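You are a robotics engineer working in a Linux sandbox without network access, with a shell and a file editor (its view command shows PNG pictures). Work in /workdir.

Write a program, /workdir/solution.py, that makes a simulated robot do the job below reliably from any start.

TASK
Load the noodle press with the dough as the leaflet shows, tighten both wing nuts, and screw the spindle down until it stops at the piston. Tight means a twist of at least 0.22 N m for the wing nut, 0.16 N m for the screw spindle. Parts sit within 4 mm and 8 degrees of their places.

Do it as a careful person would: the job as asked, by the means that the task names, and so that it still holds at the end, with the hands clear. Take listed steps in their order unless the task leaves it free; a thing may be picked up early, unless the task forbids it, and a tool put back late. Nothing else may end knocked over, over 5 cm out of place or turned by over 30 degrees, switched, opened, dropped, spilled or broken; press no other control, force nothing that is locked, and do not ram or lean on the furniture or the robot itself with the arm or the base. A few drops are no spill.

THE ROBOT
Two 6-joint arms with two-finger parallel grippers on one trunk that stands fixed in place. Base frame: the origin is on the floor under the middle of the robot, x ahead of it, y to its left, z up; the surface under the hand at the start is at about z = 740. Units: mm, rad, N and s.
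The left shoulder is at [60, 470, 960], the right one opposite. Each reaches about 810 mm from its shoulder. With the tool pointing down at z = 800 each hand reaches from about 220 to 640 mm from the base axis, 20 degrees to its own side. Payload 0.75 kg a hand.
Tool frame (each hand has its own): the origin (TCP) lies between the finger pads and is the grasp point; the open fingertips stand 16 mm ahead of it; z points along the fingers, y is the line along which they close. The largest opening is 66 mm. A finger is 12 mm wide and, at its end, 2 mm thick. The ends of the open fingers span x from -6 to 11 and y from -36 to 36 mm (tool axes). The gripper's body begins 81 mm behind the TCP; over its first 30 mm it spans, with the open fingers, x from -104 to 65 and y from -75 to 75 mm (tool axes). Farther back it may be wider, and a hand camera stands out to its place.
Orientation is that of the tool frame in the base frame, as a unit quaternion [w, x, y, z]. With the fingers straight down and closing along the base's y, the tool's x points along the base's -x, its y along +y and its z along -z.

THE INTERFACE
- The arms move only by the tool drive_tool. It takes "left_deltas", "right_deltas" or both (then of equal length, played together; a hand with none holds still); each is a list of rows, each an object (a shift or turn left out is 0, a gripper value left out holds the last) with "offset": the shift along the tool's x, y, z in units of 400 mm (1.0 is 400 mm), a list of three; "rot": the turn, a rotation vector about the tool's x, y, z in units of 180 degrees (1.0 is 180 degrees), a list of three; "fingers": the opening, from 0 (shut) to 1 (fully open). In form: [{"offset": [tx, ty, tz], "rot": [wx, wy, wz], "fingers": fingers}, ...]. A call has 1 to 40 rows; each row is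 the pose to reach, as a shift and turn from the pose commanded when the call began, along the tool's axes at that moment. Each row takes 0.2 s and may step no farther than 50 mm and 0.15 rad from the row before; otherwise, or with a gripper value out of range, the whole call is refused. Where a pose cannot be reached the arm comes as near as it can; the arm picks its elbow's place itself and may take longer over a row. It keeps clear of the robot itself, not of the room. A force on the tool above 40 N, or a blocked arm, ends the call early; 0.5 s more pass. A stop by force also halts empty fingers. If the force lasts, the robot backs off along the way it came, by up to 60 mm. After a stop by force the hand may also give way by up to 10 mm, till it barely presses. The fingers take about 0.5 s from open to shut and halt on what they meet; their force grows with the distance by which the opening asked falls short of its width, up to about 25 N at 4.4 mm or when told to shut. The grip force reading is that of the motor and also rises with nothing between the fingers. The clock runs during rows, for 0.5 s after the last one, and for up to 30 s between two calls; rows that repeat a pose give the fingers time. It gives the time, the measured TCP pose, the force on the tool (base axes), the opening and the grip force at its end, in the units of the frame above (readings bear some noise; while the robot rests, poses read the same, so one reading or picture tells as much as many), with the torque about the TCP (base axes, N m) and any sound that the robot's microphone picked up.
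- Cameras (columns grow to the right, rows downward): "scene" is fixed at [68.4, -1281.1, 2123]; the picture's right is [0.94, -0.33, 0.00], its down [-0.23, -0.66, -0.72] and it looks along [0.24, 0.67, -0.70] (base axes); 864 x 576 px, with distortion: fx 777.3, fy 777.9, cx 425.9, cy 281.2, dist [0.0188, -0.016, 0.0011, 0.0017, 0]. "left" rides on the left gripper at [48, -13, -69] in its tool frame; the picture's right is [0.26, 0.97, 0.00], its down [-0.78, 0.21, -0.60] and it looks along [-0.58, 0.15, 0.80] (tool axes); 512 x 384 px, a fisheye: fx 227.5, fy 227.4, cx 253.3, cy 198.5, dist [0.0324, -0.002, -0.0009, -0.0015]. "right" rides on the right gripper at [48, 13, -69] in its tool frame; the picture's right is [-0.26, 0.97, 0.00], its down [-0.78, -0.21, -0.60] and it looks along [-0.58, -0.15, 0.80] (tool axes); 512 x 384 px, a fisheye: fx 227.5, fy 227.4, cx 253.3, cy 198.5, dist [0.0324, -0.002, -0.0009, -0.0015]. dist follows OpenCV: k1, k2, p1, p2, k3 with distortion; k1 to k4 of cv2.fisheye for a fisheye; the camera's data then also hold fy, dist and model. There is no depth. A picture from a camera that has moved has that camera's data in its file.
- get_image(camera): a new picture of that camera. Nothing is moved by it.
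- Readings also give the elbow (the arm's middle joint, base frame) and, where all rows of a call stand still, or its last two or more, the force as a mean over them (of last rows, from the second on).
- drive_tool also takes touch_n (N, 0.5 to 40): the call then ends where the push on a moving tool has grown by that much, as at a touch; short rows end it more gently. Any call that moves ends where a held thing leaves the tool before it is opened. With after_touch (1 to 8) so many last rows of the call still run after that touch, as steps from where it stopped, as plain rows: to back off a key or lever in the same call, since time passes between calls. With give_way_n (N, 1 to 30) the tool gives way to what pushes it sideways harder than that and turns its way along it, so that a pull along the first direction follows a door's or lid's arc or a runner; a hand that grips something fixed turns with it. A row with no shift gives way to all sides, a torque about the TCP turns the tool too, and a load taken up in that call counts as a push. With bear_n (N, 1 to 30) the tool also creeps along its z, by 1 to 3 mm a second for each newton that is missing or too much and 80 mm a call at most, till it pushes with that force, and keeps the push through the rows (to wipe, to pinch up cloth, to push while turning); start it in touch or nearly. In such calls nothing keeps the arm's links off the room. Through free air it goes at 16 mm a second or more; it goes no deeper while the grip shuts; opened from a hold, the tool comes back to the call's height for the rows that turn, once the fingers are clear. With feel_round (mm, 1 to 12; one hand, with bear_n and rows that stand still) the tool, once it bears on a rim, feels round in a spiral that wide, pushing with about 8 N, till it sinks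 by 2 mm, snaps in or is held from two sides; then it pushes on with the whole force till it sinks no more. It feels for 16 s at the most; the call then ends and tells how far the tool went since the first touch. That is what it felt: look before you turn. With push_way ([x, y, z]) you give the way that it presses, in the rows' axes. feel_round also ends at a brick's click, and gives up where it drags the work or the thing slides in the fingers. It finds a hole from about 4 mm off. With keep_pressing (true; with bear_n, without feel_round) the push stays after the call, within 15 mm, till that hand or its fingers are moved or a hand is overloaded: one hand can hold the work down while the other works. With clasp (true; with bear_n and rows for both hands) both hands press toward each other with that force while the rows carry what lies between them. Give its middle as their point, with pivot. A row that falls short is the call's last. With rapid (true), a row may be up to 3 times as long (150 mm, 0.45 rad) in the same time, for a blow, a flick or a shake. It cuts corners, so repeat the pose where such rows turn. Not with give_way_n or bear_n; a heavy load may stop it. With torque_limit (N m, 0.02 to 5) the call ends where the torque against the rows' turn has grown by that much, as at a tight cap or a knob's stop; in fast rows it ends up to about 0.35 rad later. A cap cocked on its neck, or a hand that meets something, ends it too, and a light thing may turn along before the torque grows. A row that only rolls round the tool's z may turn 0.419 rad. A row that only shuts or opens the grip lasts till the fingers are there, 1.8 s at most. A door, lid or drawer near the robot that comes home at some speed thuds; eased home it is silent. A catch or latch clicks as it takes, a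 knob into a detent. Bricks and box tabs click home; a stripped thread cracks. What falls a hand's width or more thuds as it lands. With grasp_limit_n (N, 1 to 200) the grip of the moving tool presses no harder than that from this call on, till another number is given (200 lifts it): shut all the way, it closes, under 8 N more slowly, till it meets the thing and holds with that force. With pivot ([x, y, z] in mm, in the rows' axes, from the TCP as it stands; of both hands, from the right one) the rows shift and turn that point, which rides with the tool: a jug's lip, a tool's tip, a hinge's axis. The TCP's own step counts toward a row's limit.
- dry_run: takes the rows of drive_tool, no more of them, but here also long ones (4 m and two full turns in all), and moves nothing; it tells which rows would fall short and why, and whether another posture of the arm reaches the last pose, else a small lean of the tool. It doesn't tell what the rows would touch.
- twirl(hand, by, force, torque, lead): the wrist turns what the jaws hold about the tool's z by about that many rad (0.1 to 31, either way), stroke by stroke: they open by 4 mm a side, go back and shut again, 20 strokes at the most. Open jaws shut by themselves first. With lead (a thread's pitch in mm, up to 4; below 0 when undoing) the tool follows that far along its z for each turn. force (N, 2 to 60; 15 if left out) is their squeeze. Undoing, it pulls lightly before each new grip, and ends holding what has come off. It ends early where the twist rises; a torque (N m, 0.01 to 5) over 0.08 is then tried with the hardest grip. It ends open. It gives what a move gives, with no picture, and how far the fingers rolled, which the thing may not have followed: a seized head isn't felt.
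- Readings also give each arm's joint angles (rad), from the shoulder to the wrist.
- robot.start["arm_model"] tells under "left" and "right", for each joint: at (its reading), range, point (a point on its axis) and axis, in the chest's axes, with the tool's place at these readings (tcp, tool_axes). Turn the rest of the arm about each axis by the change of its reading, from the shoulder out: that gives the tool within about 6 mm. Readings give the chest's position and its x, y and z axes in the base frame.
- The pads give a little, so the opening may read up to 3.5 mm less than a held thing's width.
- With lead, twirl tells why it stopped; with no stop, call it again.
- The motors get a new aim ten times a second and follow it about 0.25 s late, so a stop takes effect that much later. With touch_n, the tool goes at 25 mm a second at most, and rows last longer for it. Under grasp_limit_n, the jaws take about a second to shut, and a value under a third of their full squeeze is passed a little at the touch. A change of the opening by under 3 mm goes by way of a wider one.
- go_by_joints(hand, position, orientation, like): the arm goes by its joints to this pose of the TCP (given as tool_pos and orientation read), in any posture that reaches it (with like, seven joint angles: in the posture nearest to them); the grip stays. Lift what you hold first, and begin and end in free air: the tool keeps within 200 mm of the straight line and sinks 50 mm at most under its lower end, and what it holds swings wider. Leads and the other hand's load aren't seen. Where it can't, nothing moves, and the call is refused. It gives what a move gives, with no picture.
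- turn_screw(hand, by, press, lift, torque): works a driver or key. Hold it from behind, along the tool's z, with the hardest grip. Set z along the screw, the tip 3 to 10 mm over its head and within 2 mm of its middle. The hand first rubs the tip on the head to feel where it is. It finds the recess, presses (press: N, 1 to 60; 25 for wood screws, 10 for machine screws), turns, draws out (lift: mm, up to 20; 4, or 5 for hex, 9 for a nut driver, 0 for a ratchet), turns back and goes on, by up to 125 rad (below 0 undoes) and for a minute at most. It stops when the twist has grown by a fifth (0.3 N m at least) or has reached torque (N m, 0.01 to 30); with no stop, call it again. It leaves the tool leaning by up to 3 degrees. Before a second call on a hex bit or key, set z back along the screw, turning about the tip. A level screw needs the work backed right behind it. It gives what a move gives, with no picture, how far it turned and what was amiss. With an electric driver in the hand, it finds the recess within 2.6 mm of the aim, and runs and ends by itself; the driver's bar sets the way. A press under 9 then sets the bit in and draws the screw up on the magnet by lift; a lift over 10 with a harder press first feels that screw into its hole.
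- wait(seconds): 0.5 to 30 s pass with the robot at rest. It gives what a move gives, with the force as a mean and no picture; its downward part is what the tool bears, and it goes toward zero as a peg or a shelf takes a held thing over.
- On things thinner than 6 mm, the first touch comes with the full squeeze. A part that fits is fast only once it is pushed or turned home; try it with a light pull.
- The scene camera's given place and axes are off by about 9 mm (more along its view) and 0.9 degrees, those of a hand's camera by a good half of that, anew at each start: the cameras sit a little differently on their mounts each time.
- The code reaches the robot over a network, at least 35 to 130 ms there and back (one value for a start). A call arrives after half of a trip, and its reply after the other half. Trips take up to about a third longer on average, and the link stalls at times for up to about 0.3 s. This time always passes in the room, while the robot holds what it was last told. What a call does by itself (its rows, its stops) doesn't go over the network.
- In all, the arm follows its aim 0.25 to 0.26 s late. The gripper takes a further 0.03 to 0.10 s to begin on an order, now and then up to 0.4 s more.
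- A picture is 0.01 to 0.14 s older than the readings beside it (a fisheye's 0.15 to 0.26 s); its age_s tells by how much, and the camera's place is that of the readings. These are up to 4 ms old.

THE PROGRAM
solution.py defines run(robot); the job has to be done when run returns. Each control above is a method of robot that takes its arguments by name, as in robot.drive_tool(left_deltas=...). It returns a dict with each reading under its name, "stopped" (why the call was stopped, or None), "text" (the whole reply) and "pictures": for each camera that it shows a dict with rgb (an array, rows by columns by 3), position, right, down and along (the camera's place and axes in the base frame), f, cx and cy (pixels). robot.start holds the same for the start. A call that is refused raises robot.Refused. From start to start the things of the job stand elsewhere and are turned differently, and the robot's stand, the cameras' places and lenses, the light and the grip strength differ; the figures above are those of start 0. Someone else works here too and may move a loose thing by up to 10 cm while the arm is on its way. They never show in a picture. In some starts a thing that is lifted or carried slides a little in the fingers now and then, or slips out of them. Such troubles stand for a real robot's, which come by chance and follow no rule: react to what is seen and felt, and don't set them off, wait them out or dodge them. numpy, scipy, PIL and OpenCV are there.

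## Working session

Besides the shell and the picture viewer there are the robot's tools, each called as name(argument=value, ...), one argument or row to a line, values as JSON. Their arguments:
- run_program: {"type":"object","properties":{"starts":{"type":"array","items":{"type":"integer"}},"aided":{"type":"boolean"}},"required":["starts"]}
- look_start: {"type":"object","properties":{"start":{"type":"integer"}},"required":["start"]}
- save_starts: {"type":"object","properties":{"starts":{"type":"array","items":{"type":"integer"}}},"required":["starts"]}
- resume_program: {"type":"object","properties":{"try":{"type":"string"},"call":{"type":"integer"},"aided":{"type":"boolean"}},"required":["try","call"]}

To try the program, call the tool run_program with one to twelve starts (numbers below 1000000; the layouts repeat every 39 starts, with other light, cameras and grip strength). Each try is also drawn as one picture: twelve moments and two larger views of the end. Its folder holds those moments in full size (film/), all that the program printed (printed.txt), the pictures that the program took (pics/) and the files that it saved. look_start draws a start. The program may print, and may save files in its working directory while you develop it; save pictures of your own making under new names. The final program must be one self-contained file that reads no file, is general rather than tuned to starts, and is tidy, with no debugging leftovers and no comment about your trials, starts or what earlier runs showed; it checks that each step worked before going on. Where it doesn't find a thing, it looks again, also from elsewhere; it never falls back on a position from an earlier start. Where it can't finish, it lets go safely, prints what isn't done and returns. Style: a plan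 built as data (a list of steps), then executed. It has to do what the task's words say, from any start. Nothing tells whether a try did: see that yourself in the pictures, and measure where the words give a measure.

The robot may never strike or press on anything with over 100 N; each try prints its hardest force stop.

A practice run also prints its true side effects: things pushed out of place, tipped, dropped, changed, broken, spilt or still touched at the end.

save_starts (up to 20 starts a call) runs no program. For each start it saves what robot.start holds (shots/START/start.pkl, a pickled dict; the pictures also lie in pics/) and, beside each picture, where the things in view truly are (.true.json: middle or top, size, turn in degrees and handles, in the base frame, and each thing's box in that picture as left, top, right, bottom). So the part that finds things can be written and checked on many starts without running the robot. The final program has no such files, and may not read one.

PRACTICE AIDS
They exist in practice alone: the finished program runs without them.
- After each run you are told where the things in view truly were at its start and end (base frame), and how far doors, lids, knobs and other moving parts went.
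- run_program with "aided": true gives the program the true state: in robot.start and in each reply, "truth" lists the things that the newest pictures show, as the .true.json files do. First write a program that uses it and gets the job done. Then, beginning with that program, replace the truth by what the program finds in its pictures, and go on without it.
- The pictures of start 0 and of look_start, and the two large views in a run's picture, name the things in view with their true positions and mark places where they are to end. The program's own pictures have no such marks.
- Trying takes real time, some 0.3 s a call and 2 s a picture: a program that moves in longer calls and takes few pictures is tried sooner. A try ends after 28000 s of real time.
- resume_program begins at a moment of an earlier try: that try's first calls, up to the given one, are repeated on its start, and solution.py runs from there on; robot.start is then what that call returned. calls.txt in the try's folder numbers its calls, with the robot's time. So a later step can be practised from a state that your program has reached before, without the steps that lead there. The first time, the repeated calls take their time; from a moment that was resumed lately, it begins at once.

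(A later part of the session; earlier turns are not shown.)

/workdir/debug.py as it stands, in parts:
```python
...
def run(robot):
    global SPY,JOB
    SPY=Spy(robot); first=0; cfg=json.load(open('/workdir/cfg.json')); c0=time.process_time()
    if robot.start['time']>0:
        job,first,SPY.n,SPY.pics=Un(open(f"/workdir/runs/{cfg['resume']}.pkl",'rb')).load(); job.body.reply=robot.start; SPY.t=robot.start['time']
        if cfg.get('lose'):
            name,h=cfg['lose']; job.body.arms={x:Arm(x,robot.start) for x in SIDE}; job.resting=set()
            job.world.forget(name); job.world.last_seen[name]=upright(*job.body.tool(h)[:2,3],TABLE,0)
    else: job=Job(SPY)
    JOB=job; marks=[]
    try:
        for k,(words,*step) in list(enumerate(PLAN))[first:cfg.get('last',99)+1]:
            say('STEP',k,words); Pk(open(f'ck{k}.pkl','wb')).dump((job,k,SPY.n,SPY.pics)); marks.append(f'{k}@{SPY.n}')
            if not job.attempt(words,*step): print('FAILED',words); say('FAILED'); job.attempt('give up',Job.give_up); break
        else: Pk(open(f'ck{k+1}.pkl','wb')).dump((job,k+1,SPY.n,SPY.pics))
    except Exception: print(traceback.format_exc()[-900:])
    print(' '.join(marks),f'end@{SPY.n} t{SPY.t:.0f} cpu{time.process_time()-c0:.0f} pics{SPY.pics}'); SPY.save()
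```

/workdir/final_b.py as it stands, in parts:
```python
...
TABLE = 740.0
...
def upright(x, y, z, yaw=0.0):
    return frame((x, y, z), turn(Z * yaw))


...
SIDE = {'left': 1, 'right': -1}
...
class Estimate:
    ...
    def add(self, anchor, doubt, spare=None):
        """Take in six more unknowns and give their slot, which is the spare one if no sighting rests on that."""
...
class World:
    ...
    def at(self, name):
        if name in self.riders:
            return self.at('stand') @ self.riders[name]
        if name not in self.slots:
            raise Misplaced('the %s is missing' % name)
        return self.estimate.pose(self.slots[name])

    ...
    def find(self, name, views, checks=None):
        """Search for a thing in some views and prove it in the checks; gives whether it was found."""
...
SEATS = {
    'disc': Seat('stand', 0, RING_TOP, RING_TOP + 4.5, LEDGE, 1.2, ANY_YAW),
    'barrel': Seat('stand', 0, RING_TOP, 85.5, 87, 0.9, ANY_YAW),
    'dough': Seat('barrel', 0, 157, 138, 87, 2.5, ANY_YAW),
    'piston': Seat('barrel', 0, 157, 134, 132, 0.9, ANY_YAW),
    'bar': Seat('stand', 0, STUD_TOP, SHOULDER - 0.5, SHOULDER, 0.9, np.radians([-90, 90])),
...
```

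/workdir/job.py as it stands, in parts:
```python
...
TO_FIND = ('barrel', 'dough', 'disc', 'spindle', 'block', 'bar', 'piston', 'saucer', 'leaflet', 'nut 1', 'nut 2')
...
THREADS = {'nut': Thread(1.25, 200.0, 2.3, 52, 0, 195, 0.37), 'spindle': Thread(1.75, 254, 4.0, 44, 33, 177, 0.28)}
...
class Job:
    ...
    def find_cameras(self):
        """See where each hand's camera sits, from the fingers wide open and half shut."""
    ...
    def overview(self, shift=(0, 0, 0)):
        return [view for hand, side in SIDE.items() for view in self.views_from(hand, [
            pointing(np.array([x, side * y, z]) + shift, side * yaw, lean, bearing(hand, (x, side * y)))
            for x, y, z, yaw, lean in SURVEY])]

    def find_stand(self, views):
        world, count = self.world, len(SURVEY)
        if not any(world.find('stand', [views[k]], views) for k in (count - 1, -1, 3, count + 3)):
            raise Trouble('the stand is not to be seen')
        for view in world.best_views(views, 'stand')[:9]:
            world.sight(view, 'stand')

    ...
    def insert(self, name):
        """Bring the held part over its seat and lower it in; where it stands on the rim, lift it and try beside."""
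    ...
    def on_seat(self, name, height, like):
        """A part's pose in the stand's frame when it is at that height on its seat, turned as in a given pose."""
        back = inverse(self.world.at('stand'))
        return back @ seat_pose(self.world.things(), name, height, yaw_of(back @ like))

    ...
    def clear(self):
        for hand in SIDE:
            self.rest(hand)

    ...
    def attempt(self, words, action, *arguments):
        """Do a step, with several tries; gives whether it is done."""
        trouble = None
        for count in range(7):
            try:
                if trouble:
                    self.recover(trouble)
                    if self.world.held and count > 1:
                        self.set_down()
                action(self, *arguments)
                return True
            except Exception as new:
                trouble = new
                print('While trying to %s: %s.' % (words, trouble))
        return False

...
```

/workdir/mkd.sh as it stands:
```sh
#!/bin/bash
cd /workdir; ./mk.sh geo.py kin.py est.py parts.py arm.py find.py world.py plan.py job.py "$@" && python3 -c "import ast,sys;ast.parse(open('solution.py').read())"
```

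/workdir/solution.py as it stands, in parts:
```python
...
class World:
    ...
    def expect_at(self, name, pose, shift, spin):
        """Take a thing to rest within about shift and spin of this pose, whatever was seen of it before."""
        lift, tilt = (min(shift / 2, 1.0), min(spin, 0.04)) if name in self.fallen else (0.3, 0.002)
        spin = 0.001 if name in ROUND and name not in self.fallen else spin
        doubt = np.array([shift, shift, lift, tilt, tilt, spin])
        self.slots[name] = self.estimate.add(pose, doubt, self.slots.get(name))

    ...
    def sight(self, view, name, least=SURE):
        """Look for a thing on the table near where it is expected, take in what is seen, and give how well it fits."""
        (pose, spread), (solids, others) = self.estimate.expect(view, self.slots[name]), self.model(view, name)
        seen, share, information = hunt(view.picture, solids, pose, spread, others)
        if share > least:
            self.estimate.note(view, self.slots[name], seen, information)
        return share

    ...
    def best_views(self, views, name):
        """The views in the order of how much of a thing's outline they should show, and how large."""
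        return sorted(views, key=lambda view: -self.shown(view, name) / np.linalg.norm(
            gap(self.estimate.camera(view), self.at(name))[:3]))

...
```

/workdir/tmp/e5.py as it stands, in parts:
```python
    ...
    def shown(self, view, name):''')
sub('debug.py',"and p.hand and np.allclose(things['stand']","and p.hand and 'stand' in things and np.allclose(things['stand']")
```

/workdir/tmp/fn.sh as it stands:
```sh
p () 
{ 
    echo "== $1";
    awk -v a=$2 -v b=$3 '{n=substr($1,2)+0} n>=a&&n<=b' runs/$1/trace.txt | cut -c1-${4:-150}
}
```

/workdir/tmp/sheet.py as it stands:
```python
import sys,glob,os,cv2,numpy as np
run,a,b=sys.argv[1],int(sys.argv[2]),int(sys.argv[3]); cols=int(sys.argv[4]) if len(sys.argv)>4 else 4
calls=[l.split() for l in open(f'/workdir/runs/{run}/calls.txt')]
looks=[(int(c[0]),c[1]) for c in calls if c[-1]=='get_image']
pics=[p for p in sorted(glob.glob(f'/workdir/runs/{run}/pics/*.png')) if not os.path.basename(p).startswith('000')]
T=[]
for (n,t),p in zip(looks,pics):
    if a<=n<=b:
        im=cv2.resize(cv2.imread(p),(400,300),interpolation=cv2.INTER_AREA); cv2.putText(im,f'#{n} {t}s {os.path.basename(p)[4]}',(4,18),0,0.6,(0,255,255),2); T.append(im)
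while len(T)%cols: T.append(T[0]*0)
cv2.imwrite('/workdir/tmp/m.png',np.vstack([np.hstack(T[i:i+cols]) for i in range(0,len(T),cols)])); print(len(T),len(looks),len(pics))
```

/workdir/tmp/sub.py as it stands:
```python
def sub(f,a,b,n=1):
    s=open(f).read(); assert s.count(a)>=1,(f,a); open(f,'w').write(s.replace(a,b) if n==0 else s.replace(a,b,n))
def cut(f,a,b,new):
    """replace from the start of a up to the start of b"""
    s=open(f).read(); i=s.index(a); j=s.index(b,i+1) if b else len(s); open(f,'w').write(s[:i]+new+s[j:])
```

View /workdir/tmp/m.png

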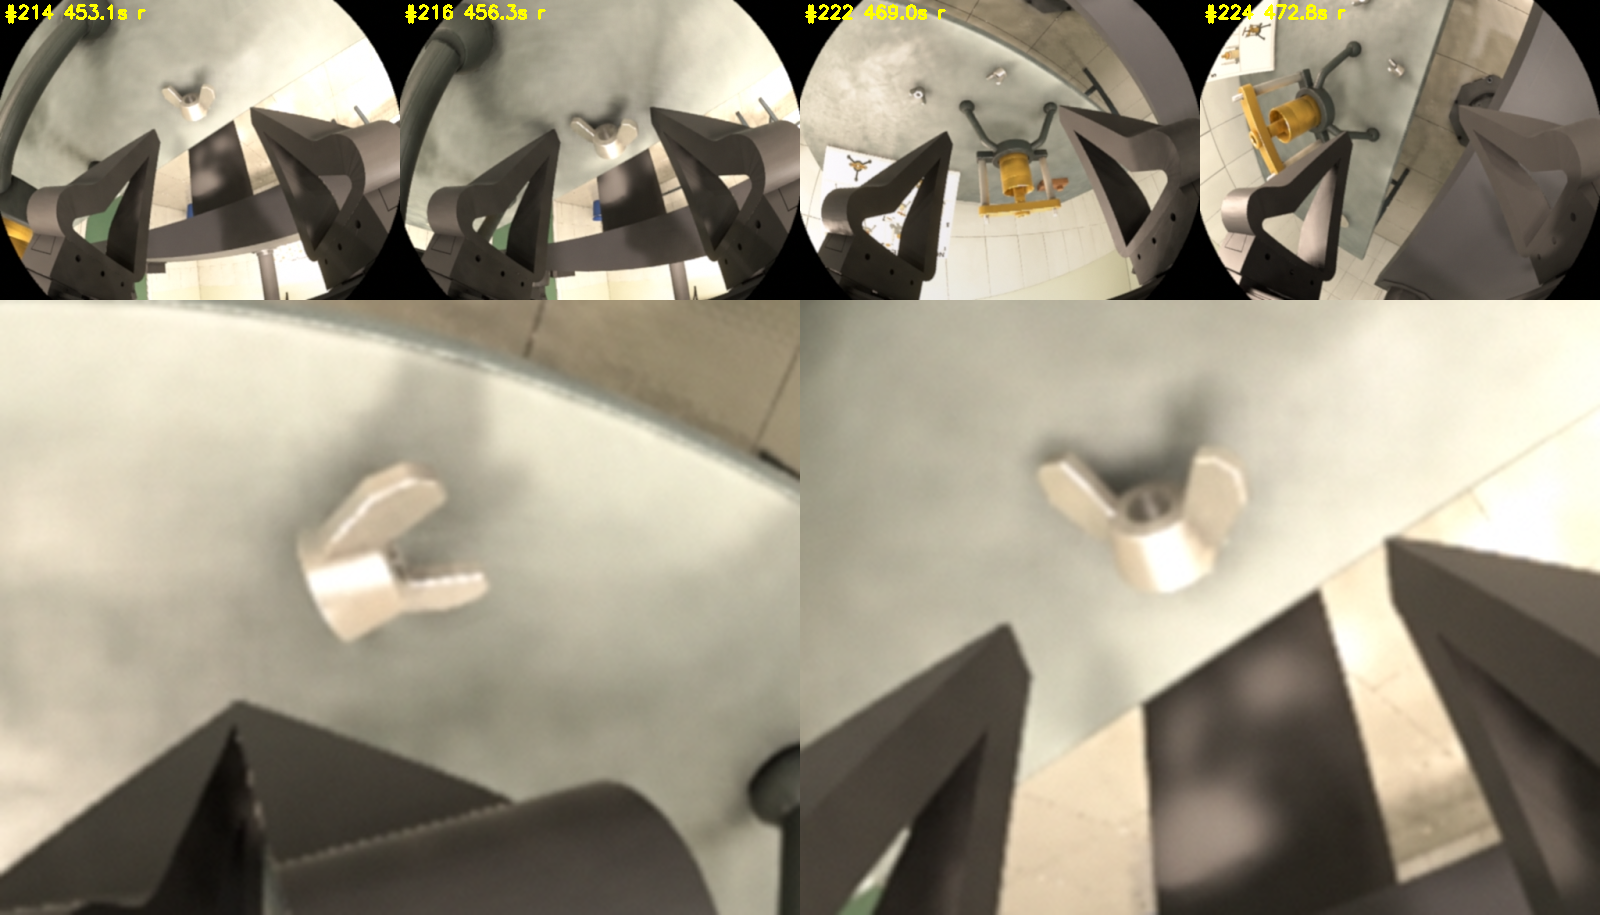

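```bash
cd /workdir && cat > tmp/e.py <<'EOF'
import sys; sys.path.insert(0,'tmp')
from sub import sub
sub('debug.py',"""    if robot.start['time']>0:
""","""    if robot.start['time']>0 and cfg.get('fresh'):
        f=cfg['fresh']; first=f['step']; r=dict(SPY.wait(seconds=0.5)); r['pictures']={h:SPY.get_image(camera=h)['pictures'][h] for h in SIDE}; SPY.start=r
        JOB=job=Job(SPY); w=job.world; job.clear(); job.find_cameras(); V=job.overview(); job.find_stand(V)
        job.home=job.estimate.add(upright(*f['home'],TABLE,0),np.ones(6)*1e-3)
        w.edge=f['home'][0]-234
        for n in f['riders']: w.riders[n]=job.on_seat(n,THREADS['nut'].end if 'nut' in n else SEATS[n].rest,w.at('stand')@upright(0,0,0,math.pi/2))
        for n in TO_FIND:
            if n not in f['riders'] and n not in f['lost']: w.find(n,V)
        for n,p in f['lost'].items(): w.last_seen[n]=upright(*p,TABLE,0)
    elif robot.start['time']>0:
""")
EOF
python3 tmp/e.py && echo '{"last":8,"fresh":{"step":8,"home":[520,20],"riders":["disc","barrel","dough","piston","bar"],"lost":{"nut 1":[332,-219]}}}' > cfg.json && sed -i 's/for count in range(7):/for count in range(3):/' job.py && ./mkd.sh debug.py && sed -i 's/for count in range(3):$/for count in range(7):/' job.py && grep -n "range(7)" job.py
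```

```text
527:        for count in range(7):
```

resume_program(
  try="050_start228",
  call=222,
  aided=true,
)

```text
start 228: the program crashed; ended at 523 s after 38 calls; force stops 0; side effects: none; picture: runs/051_start228/film.png
truly, at the start (base frame, mm): noodle disc middle [632.0, 303.0, 782.0], turned 117.0 degrees; press barrel middle [472.0, 229.0, 775.0], turned 8.0 degrees; rice dough roll middle [399.0, 104.0, 762.0], turned -114.0 degrees; piston middle [363.0, -62.0, 762.0], turned 122.0 degrees; bridge bar middle [600.0, -175.0, 750.0], turned -49.0 degrees; wing nut middle [332.0, -219.0, 752.0], turned 23.0 degrees; wing nut middle [416.0, -305.0, 752.0], turned -116.0 degrees; screw spindle middle [660.0, 249.0, 786.0], turned 27.0 degrees; press stand middle [544.0, 20.0, 844.0], turned -90.0 degrees; steel saucer middle [420.0, 340.0, 745.0], turned 90.0 degrees
truly, at the end (base frame, mm): press barrel middle [423.0, -115.0, 862.0], turned 9.0 degrees; piston middle [422.0, -114.0, 894.0], turned -177.0 degrees; bridge bar middle [421.0, -116.0, 931.0], turned 116.0 degrees; wing nut middle [326.0, -202.0, 754.0], turned -32.0 degrees; wing nut middle [416.0, -305.0, 752.0], turned -116.0 degrees; screw spindle middle [660.0, 249.0, 786.0], turned 27.0 degrees; press stand middle [444.0, -105.0, 844.0], turned -64.0 degrees; steel saucer middle [420.0, 340.0, 745.0], turned 90.0 degrees; parts block middle [646.0, 276.0, 760.0], turned -63.0 degrees
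Traceback (most recent call last):
  File "solution.py", line 2309, in run
    JOB=job=Job(SPY); w=job.world; job.clear(); job.find_cameras(); V=job.overview(); job.find_stand(V)
                                                                                      ~~~~~~~~~~~~~~^^^
  File "solution.py", line 1761, in find_stand
    raise Trouble('the stand is not to be seen')
<run_path>.Trouble: the stand is not to be seen
```

```bash
cd /workdir && cat > tmp/e.py <<'EOF'
import sys; sys.path.insert(0,'tmp')
from sub import sub
sub('debug.py',"job.clear(); job.find_cameras(); V=job.overview(); job.find_stand(V)\n","""w.last_seen['stand']=upright(*f['stand'][:2],TABLE,R(f['stand'][2])); job.clear(); job.find_cameras(); V=job.overview()
        w.expect_at('stand',w.last_seen['stand'],1,0.01)
        for n in f['riders']: w.riders[n]=job.on_seat(n,THREADS['nut'].end if 'nut' in n else SEATS[n].rest,w.at('stand')@upright(0,0,0,math.pi/2))
        for v in w.best_views(V,'stand')[:9]*2: w.sight(v,'stand')
""")
EOF
python3 tmp/e.py && echo '{"last":8,"fresh":{"step":8,"home":[520,20],"stand":[423,-115,26],"riders":["disc","barrel","dough","piston","bar"],"lost":{"nut 1":[332,-219]}}}' > cfg.json && ./mkd.sh debug.py && sed -i 's/for count in range(7):/for count in range(2):/' solution.py && grep -c "range(2):" solution.py
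```

```text
3
```

resume_program(
  try="050_start228",
  call=222,
  aided=true,
)

```text
start 228: the program ran to its end; ended at 608 s after 64 calls; force stops 0; side effects: none; picture: runs/052_start228/film.png
truly, at the start (base frame, mm): noodle disc middle [632.0, 303.0, 782.0], turned 117.0 degrees; press barrel middle [472.0, 229.0, 775.0], turned 8.0 degrees; rice dough roll middle [399.0, 104.0, 762.0], turned -114.0 degrees; piston middle [363.0, -62.0, 762.0], turned 122.0 degrees; bridge bar middle [600.0, -175.0, 750.0], turned -49.0 degrees; wing nut middle [332.0, -219.0, 752.0], turned 23.0 degrees; wing nut middle [416.0, -305.0, 752.0], turned -116.0 degrees; screw spindle middle [660.0, 249.0, 786.0], turned 27.0 degrees; press stand middle [544.0, 20.0, 844.0], turned -90.0 degrees; steel saucer middle [420.0, 340.0, 745.0], turned 90.0 degrees
truly, at the end (base frame, mm): press barrel middle [423.0, -115.0, 862.0], turned 9.0 degrees; piston middle [422.0, -114.0, 894.0], turned -177.0 degrees; bridge bar middle [421.0, -116.0, 931.0], turned 116.0 degrees; wing nut middle [397.0, -63.0, 954.0], turned -54.0 degrees; wing nut middle [416.0, -305.0, 752.0], turned -116.0 degrees; screw spindle middle [660.0, 249.0, 786.0], turned 27.0 degrees; press stand middle [444.0, -105.0, 844.0], turned -64.0 degrees; steel saucer middle [420.0, 340.0, 745.0], turned 90.0 degrees; parts block middle [646.0, 276.0, 760.0], turned -63.0 degrees
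While trying to set the first wing nut on its stud: the nut 1 is not to be made out in the fingers.
  #53
8@38 end@64 t608 cpu48 pics28
```

```bash
cd /workdir && cp final_b.py solution.py; . tmp/fn.sh; p 052_start228 38 70 190 | grep -v alight; python3 tmp/sheet.py 052_start228 0 999 1 >/dev/null; python3 - <<'EOF'
import glob,os,cv2,numpy as np
pics=[p for p in sorted(glob.glob('/workdir/runs/052_start228/pics/*.png')) if not os.path.basename(p).startswith('000')][-12:]
T=[cv2.resize(cv2.imread(p),(400,300),interpolation=cv2.INTER_AREA) for p in pics]
cv2.imwrite('/workdir/tmp/m.png',np.vstack([np.hstack(T[i:i+4]) for i in range(0,12,4)]))
EOF
```

```text
== 052_start228
#38 t523   sight stand p18 0.66 [ 423.2 -114.8] 26.0 d [0.2 0.2] 
#38 t523   sight stand p18 0.67 [ 423.4 -114.8] 26.3 d [0.2 0.1] 
#38 t523   sight stand p18 0.74 [ 423.5 -114.7] 26.3 d [0.1 0.1] 
#38 t523   sight stand p18 0.69 [ 423.6 -114.7] 26.2 d [ 0.1 -0. ] 
#38 t523   sight stand p18 0.81 [ 423.6 -114.7] 26.2 d [0. 0.] 
#38 t523   sight stand p18 0.74 [ 423.9 -114.5] 26.3 d [0.3 0.2] 
#38 t523   sight stand p18 0.88 [ 423.9 -114.5] 26.3 d [-0.  0.] 
#38 t523   sight stand p18 0.86 [ 423.8 -114.4] 26.3 d [-0.1  0. ] 
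#38 t523   sight stand p18 0.98 [ 423.8 -114.5] 26.3 d [ 0. -0.] 
#38 t523   sight stand p18 0.76 [ 423.9 -114.4] 26.3 d [0.1 0. ] 
#38 t523   sight stand p18 0.71 [ 424.  -114.4] 26.3 d [0. 0.] 
#38 t523   sight stand p18 0.72 [ 424.  -114.4] 26.3 d [0. 0.] 
#38 t523   sight stand p18 0.81 [ 424.  -114.4] 26.3 d [0. 0.] 
#38 t523   sight stand p18 0.81 [ 424.  -114.3] 26.3 d [0. 0.] 
#38 t523   sight stand p18 0.71 [ 424.1 -114.3] 26.3 d [0.1 0.1] 
#38 t523   sight stand p18 0.88 [ 424.1 -114.3] 26.3 d [ 0. -0.] 
#38 t523   sight stand p18 0.86 [ 424.1 -114.2] 26.3 d [-0.  0.] 
#38 t523   sight stand p18 0.98 [ 424.1 -114.3] 26.3 d [ 0. -0.] 
#38 t523   sight spindle p18 0.64 [662.2 251.5] 26.9 d [-1.8 -0.5] TRUE [660.0, 249.0] z0.0 yaw27.0 tilt0
#38 t523   sight spindle p18 0.65 [662.  251.4] 27.1 d [-0.2 -0.2] TRUE [660.0, 249.0] z0.0 yaw27.0 tilt0
#38 t523   sight spindle p18 0.59 [662.1 251.4] 27.1 d [0.1 0. ] TRUE [660.0, 249.0] z0.0 yaw27.0 tilt0
#38 t523  find spindle True
#38 t523   sight block p18 0.77 [648.5 277.7] 117.5 d [0.5 1.7] TRUE [646.0, 276.0] z0.0 yaw-63.0 tilt0
#38 t523   sight block p18 0.91 [648.3 277.8] 117.5 d [-0.2  0.2] TRUE [646.0, 276.0] z0.0 yaw-63.0 tilt0
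#38 t523   sight block p18 0.78 [648.3 277.9] 117.5 d [0.  0.1] TRUE [646.0, 276.0] z0.0 yaw-63.0 tilt0
#38 t523  find block True
#38 t523   sight saucer p18 0.96 [419.1 340.4] -0.0 d [3.1 4.4] 
#38 t523   sight saucer p18 0.97 [419.4 340.1] -0.0 d [ 0.3 -0.3] 
#38 t523   sight saucer p18 0.96 [419.3 340. ] -0.0 d [-0.1 -0.1] 
#38 t523  find saucer True
#38 t523   sight leaflet p18 0.66 [ 785.8 -332.3] 0.7 d [ 9.8 -0.3] 
#38 t523   sight leaflet p18 0.75 [ 783.6 -333.9] 0.6 d [-2.2 -1.6] 
#38 t523   sight leaflet p18 0.83 [ 784.2 -332.3] 0.5 d [0.6 1.6] 
#38 t523  find leaflet True
#38 t523   sight nut 2 p18 0.66 [ 417.3 -302.3] 71.2 d [ 5.3 -6.3] TRUE [416.0, -305.0] z0.0 yaw-116.0 tilt0
#38 t523   sight nut 2 p18 0.64 [ 417.5 -302.8] 69.9 d [ 0.2 -0.5] TRUE [416.0, -305.0] z0.0 yaw-116.0 tilt0
#38 t523   sight nut 2 p18 0.66 [ 417.7 -302.9] 69.5 d [ 0.3 -0.1] TRUE [416.0, -305.0] z0.0 yaw-116.0 tilt0
#38 t523  find nut 2 True
#38 t523 STEP 8 set the first wing nut on its stud
#44 t552   sight nut 1 p21 0.57 [ 315.3 -200. ] -127.7 d [0.2 0.1] TRUE [326.0, -202.0] z-8.0 yaw-32.0 tilt58
#44 t552   sight nut 1 p21 0.69 [ 315.1 -200. ] -127.8 d [-0.3  0. ] TRUE [326.0, -202.0] z-8.0 yaw-32.0 tilt58
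#44 t552   sight nut 1 p21 0.44 [ 315.  -199.9] -127.7 d [-0.1  0.1] TRUE [326.0, -202.0] z-8.0 yaw-32.0 tilt58
#44 t552  find nut 1 True
#44 t552  plan nut 1 right merit -9.8 lean 29 side -16 yaw 0
#44 t552  plan nut 1 right merit -9.8 lean 29 side -16 yaw 0
#47 t582   sight nut 1 p22 0.38 [ 315.  -199.9] 52.3 d [0. 0.] TRUE [326.0, -202.0] z-8.0 yaw-32.0 tilt58
#47 t582   sight nut 1 p22 0.40 [ 319.5 -193.5] 25.7 d [4.6 6.4] TRUE [326.0, -202.0] z-8.0 yaw-32.0 tilt58
#49 t586   sight nut 1 p23 0.32 [ 319.5 -193.5] 25.7 d [0. 0.] TRUE [326.0, -202.0] z-8.0 yaw-32.0 tilt58
#49 t586   sight nut 1 p23 0.41 [ 322.1 -192. ] 16.5 d [2.6 1.5] TRUE [326.0, -202.0] z-8.0 yaw-32.0 tilt58
#51 t590   grip [(17.8, 31.1)] F [[-2.3, -3.1, 6.7]]
#53 t591   held nut 1 p24 0.33 0.38 0.47 NONE tilt 69.5 TRUE [325.0, -202.0] z25.0 yaw-32.0 tilt57
#53 t591 RECOVER the nut 1 is not to be made out in the fingers
#56 t597   held nut 1 p25 0.28 0.29 0.44 MOVED d [ 2.3 -0.1  0.3  5.7  0.  13.1]  tilt 1.4 TRUE [388.0, -58.0] z233.0 yaw-55.0 tilt12
#56 t597   sight stand p25 0.73 [ 425.4 -114.1] 26.5 d [ 1.4 -0.3] 
#58 t600   held nut 1 p26 0.46 0.48 0.55  d [ 0.   0.1 -0.1  0.   0.   0.1]  tilt 0.3 TRUE [394.0, -60.0] z217.0 yaw-55.0 tilt11
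#58 t600   sight stand p26 0.75 [ 425.8 -114.4] 26.6 d [ 0.4 -0.3] 
#60 t603   held nut 1 p27 0.42 0.45 0.5  d [ 0.1  0.  -0.2 -0.  -0.   0.1]  tilt 0.1 TRUE [394.0, -61.0] z203.0 yaw-55.0 tilt11
#64 t608   sight stand p28 0.74 [ 425.9 -114.5] 26.5 d [ 0.1 -0.1] 
#64 t608   rider nut 1 p28 0.67 0.7 0.7  d [ 0.3  0.2 -0.1 -0.1  0.1 -5.8] [  0.3  58.2 201.9] tilt 0.3 TRUE [397.0, -63.0] z202.0 yaw-54.0 tilt0
```

View /workdir/tmp/m.png

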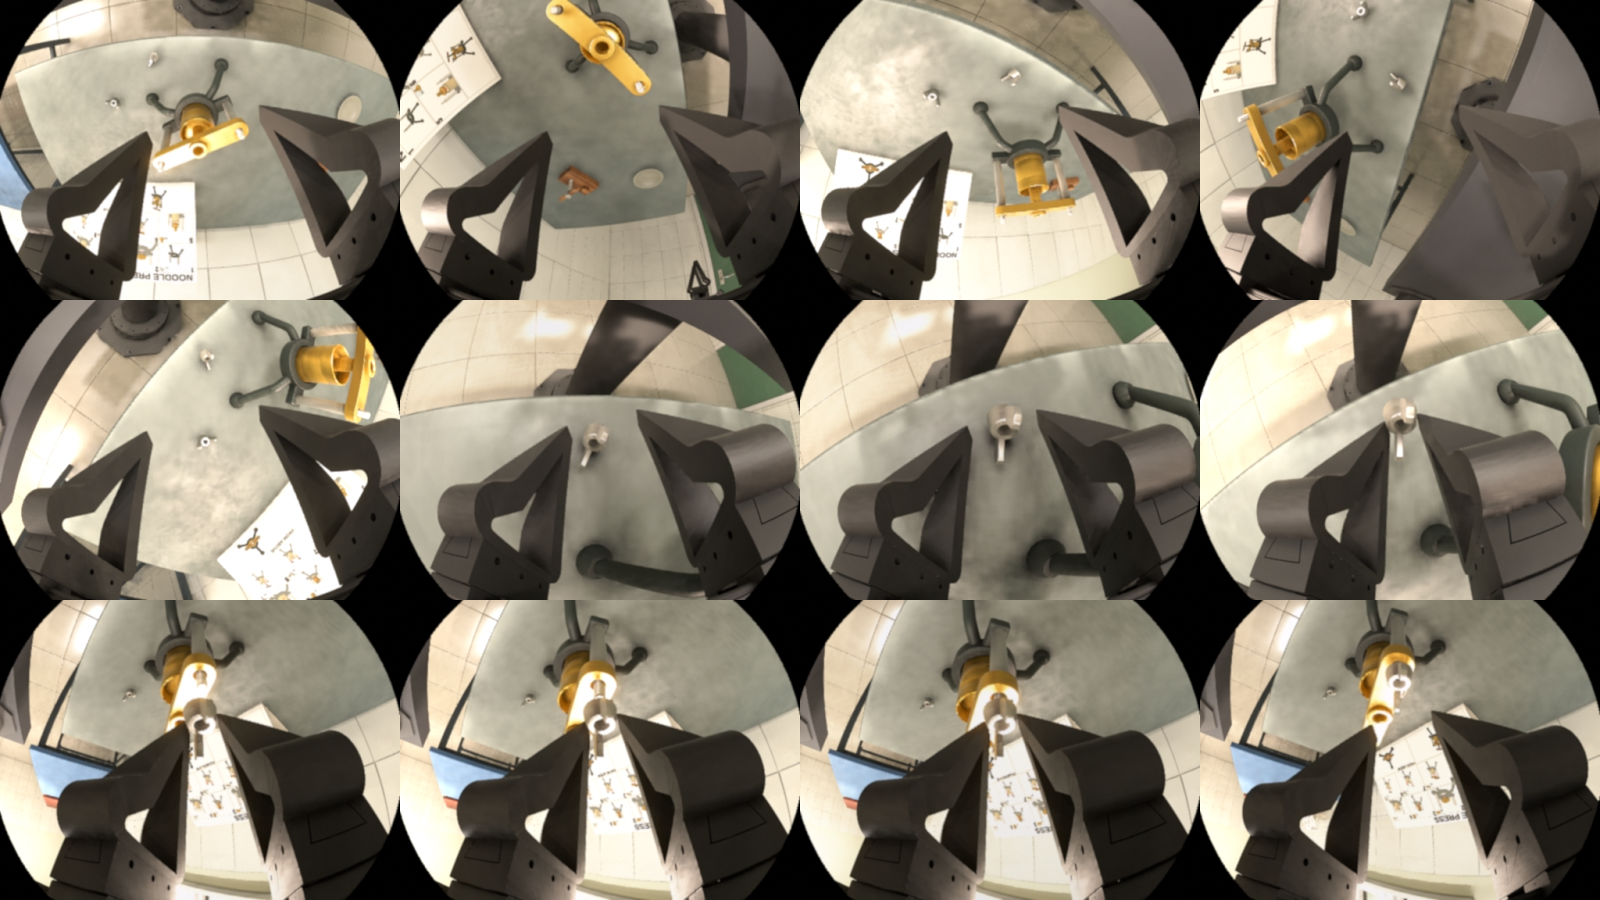

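```bash
cd /workdir && ls && cmp solution.py final_b.py && wc -l *.py && cat cfg.json && cat mkd.sh
```

```text
arm.py
bak
bak2
cfg.json
debug.py
dev.py
drop.py
dv.py
est.py
exp.py
final_a.py
final_b.py
find.py
geo.py
job.py
kin.py
lib0.py
mk.sh
mkd.sh
mke.sh
models.py
mont.py
off.py
parts.py
pics
plan.py
proto.py
runs
scatter.py
shots
solution.py
start0
tmp
world.py
   179 arm.py
   103 debug.py
    55 dev.py
    17 drop.py
    63 dv.py
    99 est.py
    35 exp.py
  2229 final_a.py
  2229 final_b.py
   136 find.py
   444 geo.py
   573 job.py
    74 kin.py
    40 lib0.py
    65 models.py
    13 mont.py
    36 off.py
   154 parts.py
   383 plan.py
   231 proto.py
    31 scatter.py
  2229 solution.py
   217 world.py
  9635 total
{"last":8,"fresh":{"step":8,"home":[520,20],"stand":[423,-115,26],"riders":["disc","barrel","dough","piston","bar"],"lost":{"nut 1":[332,-219]}}}
#!/bin/bash
cd /workdir; ./mk.sh geo.py kin.py est.py parts.py arm.py find.py world.py plan.py job.py "$@" && python3 -c "import ast,sys;ast.parse(open('solution.py').read())"
```

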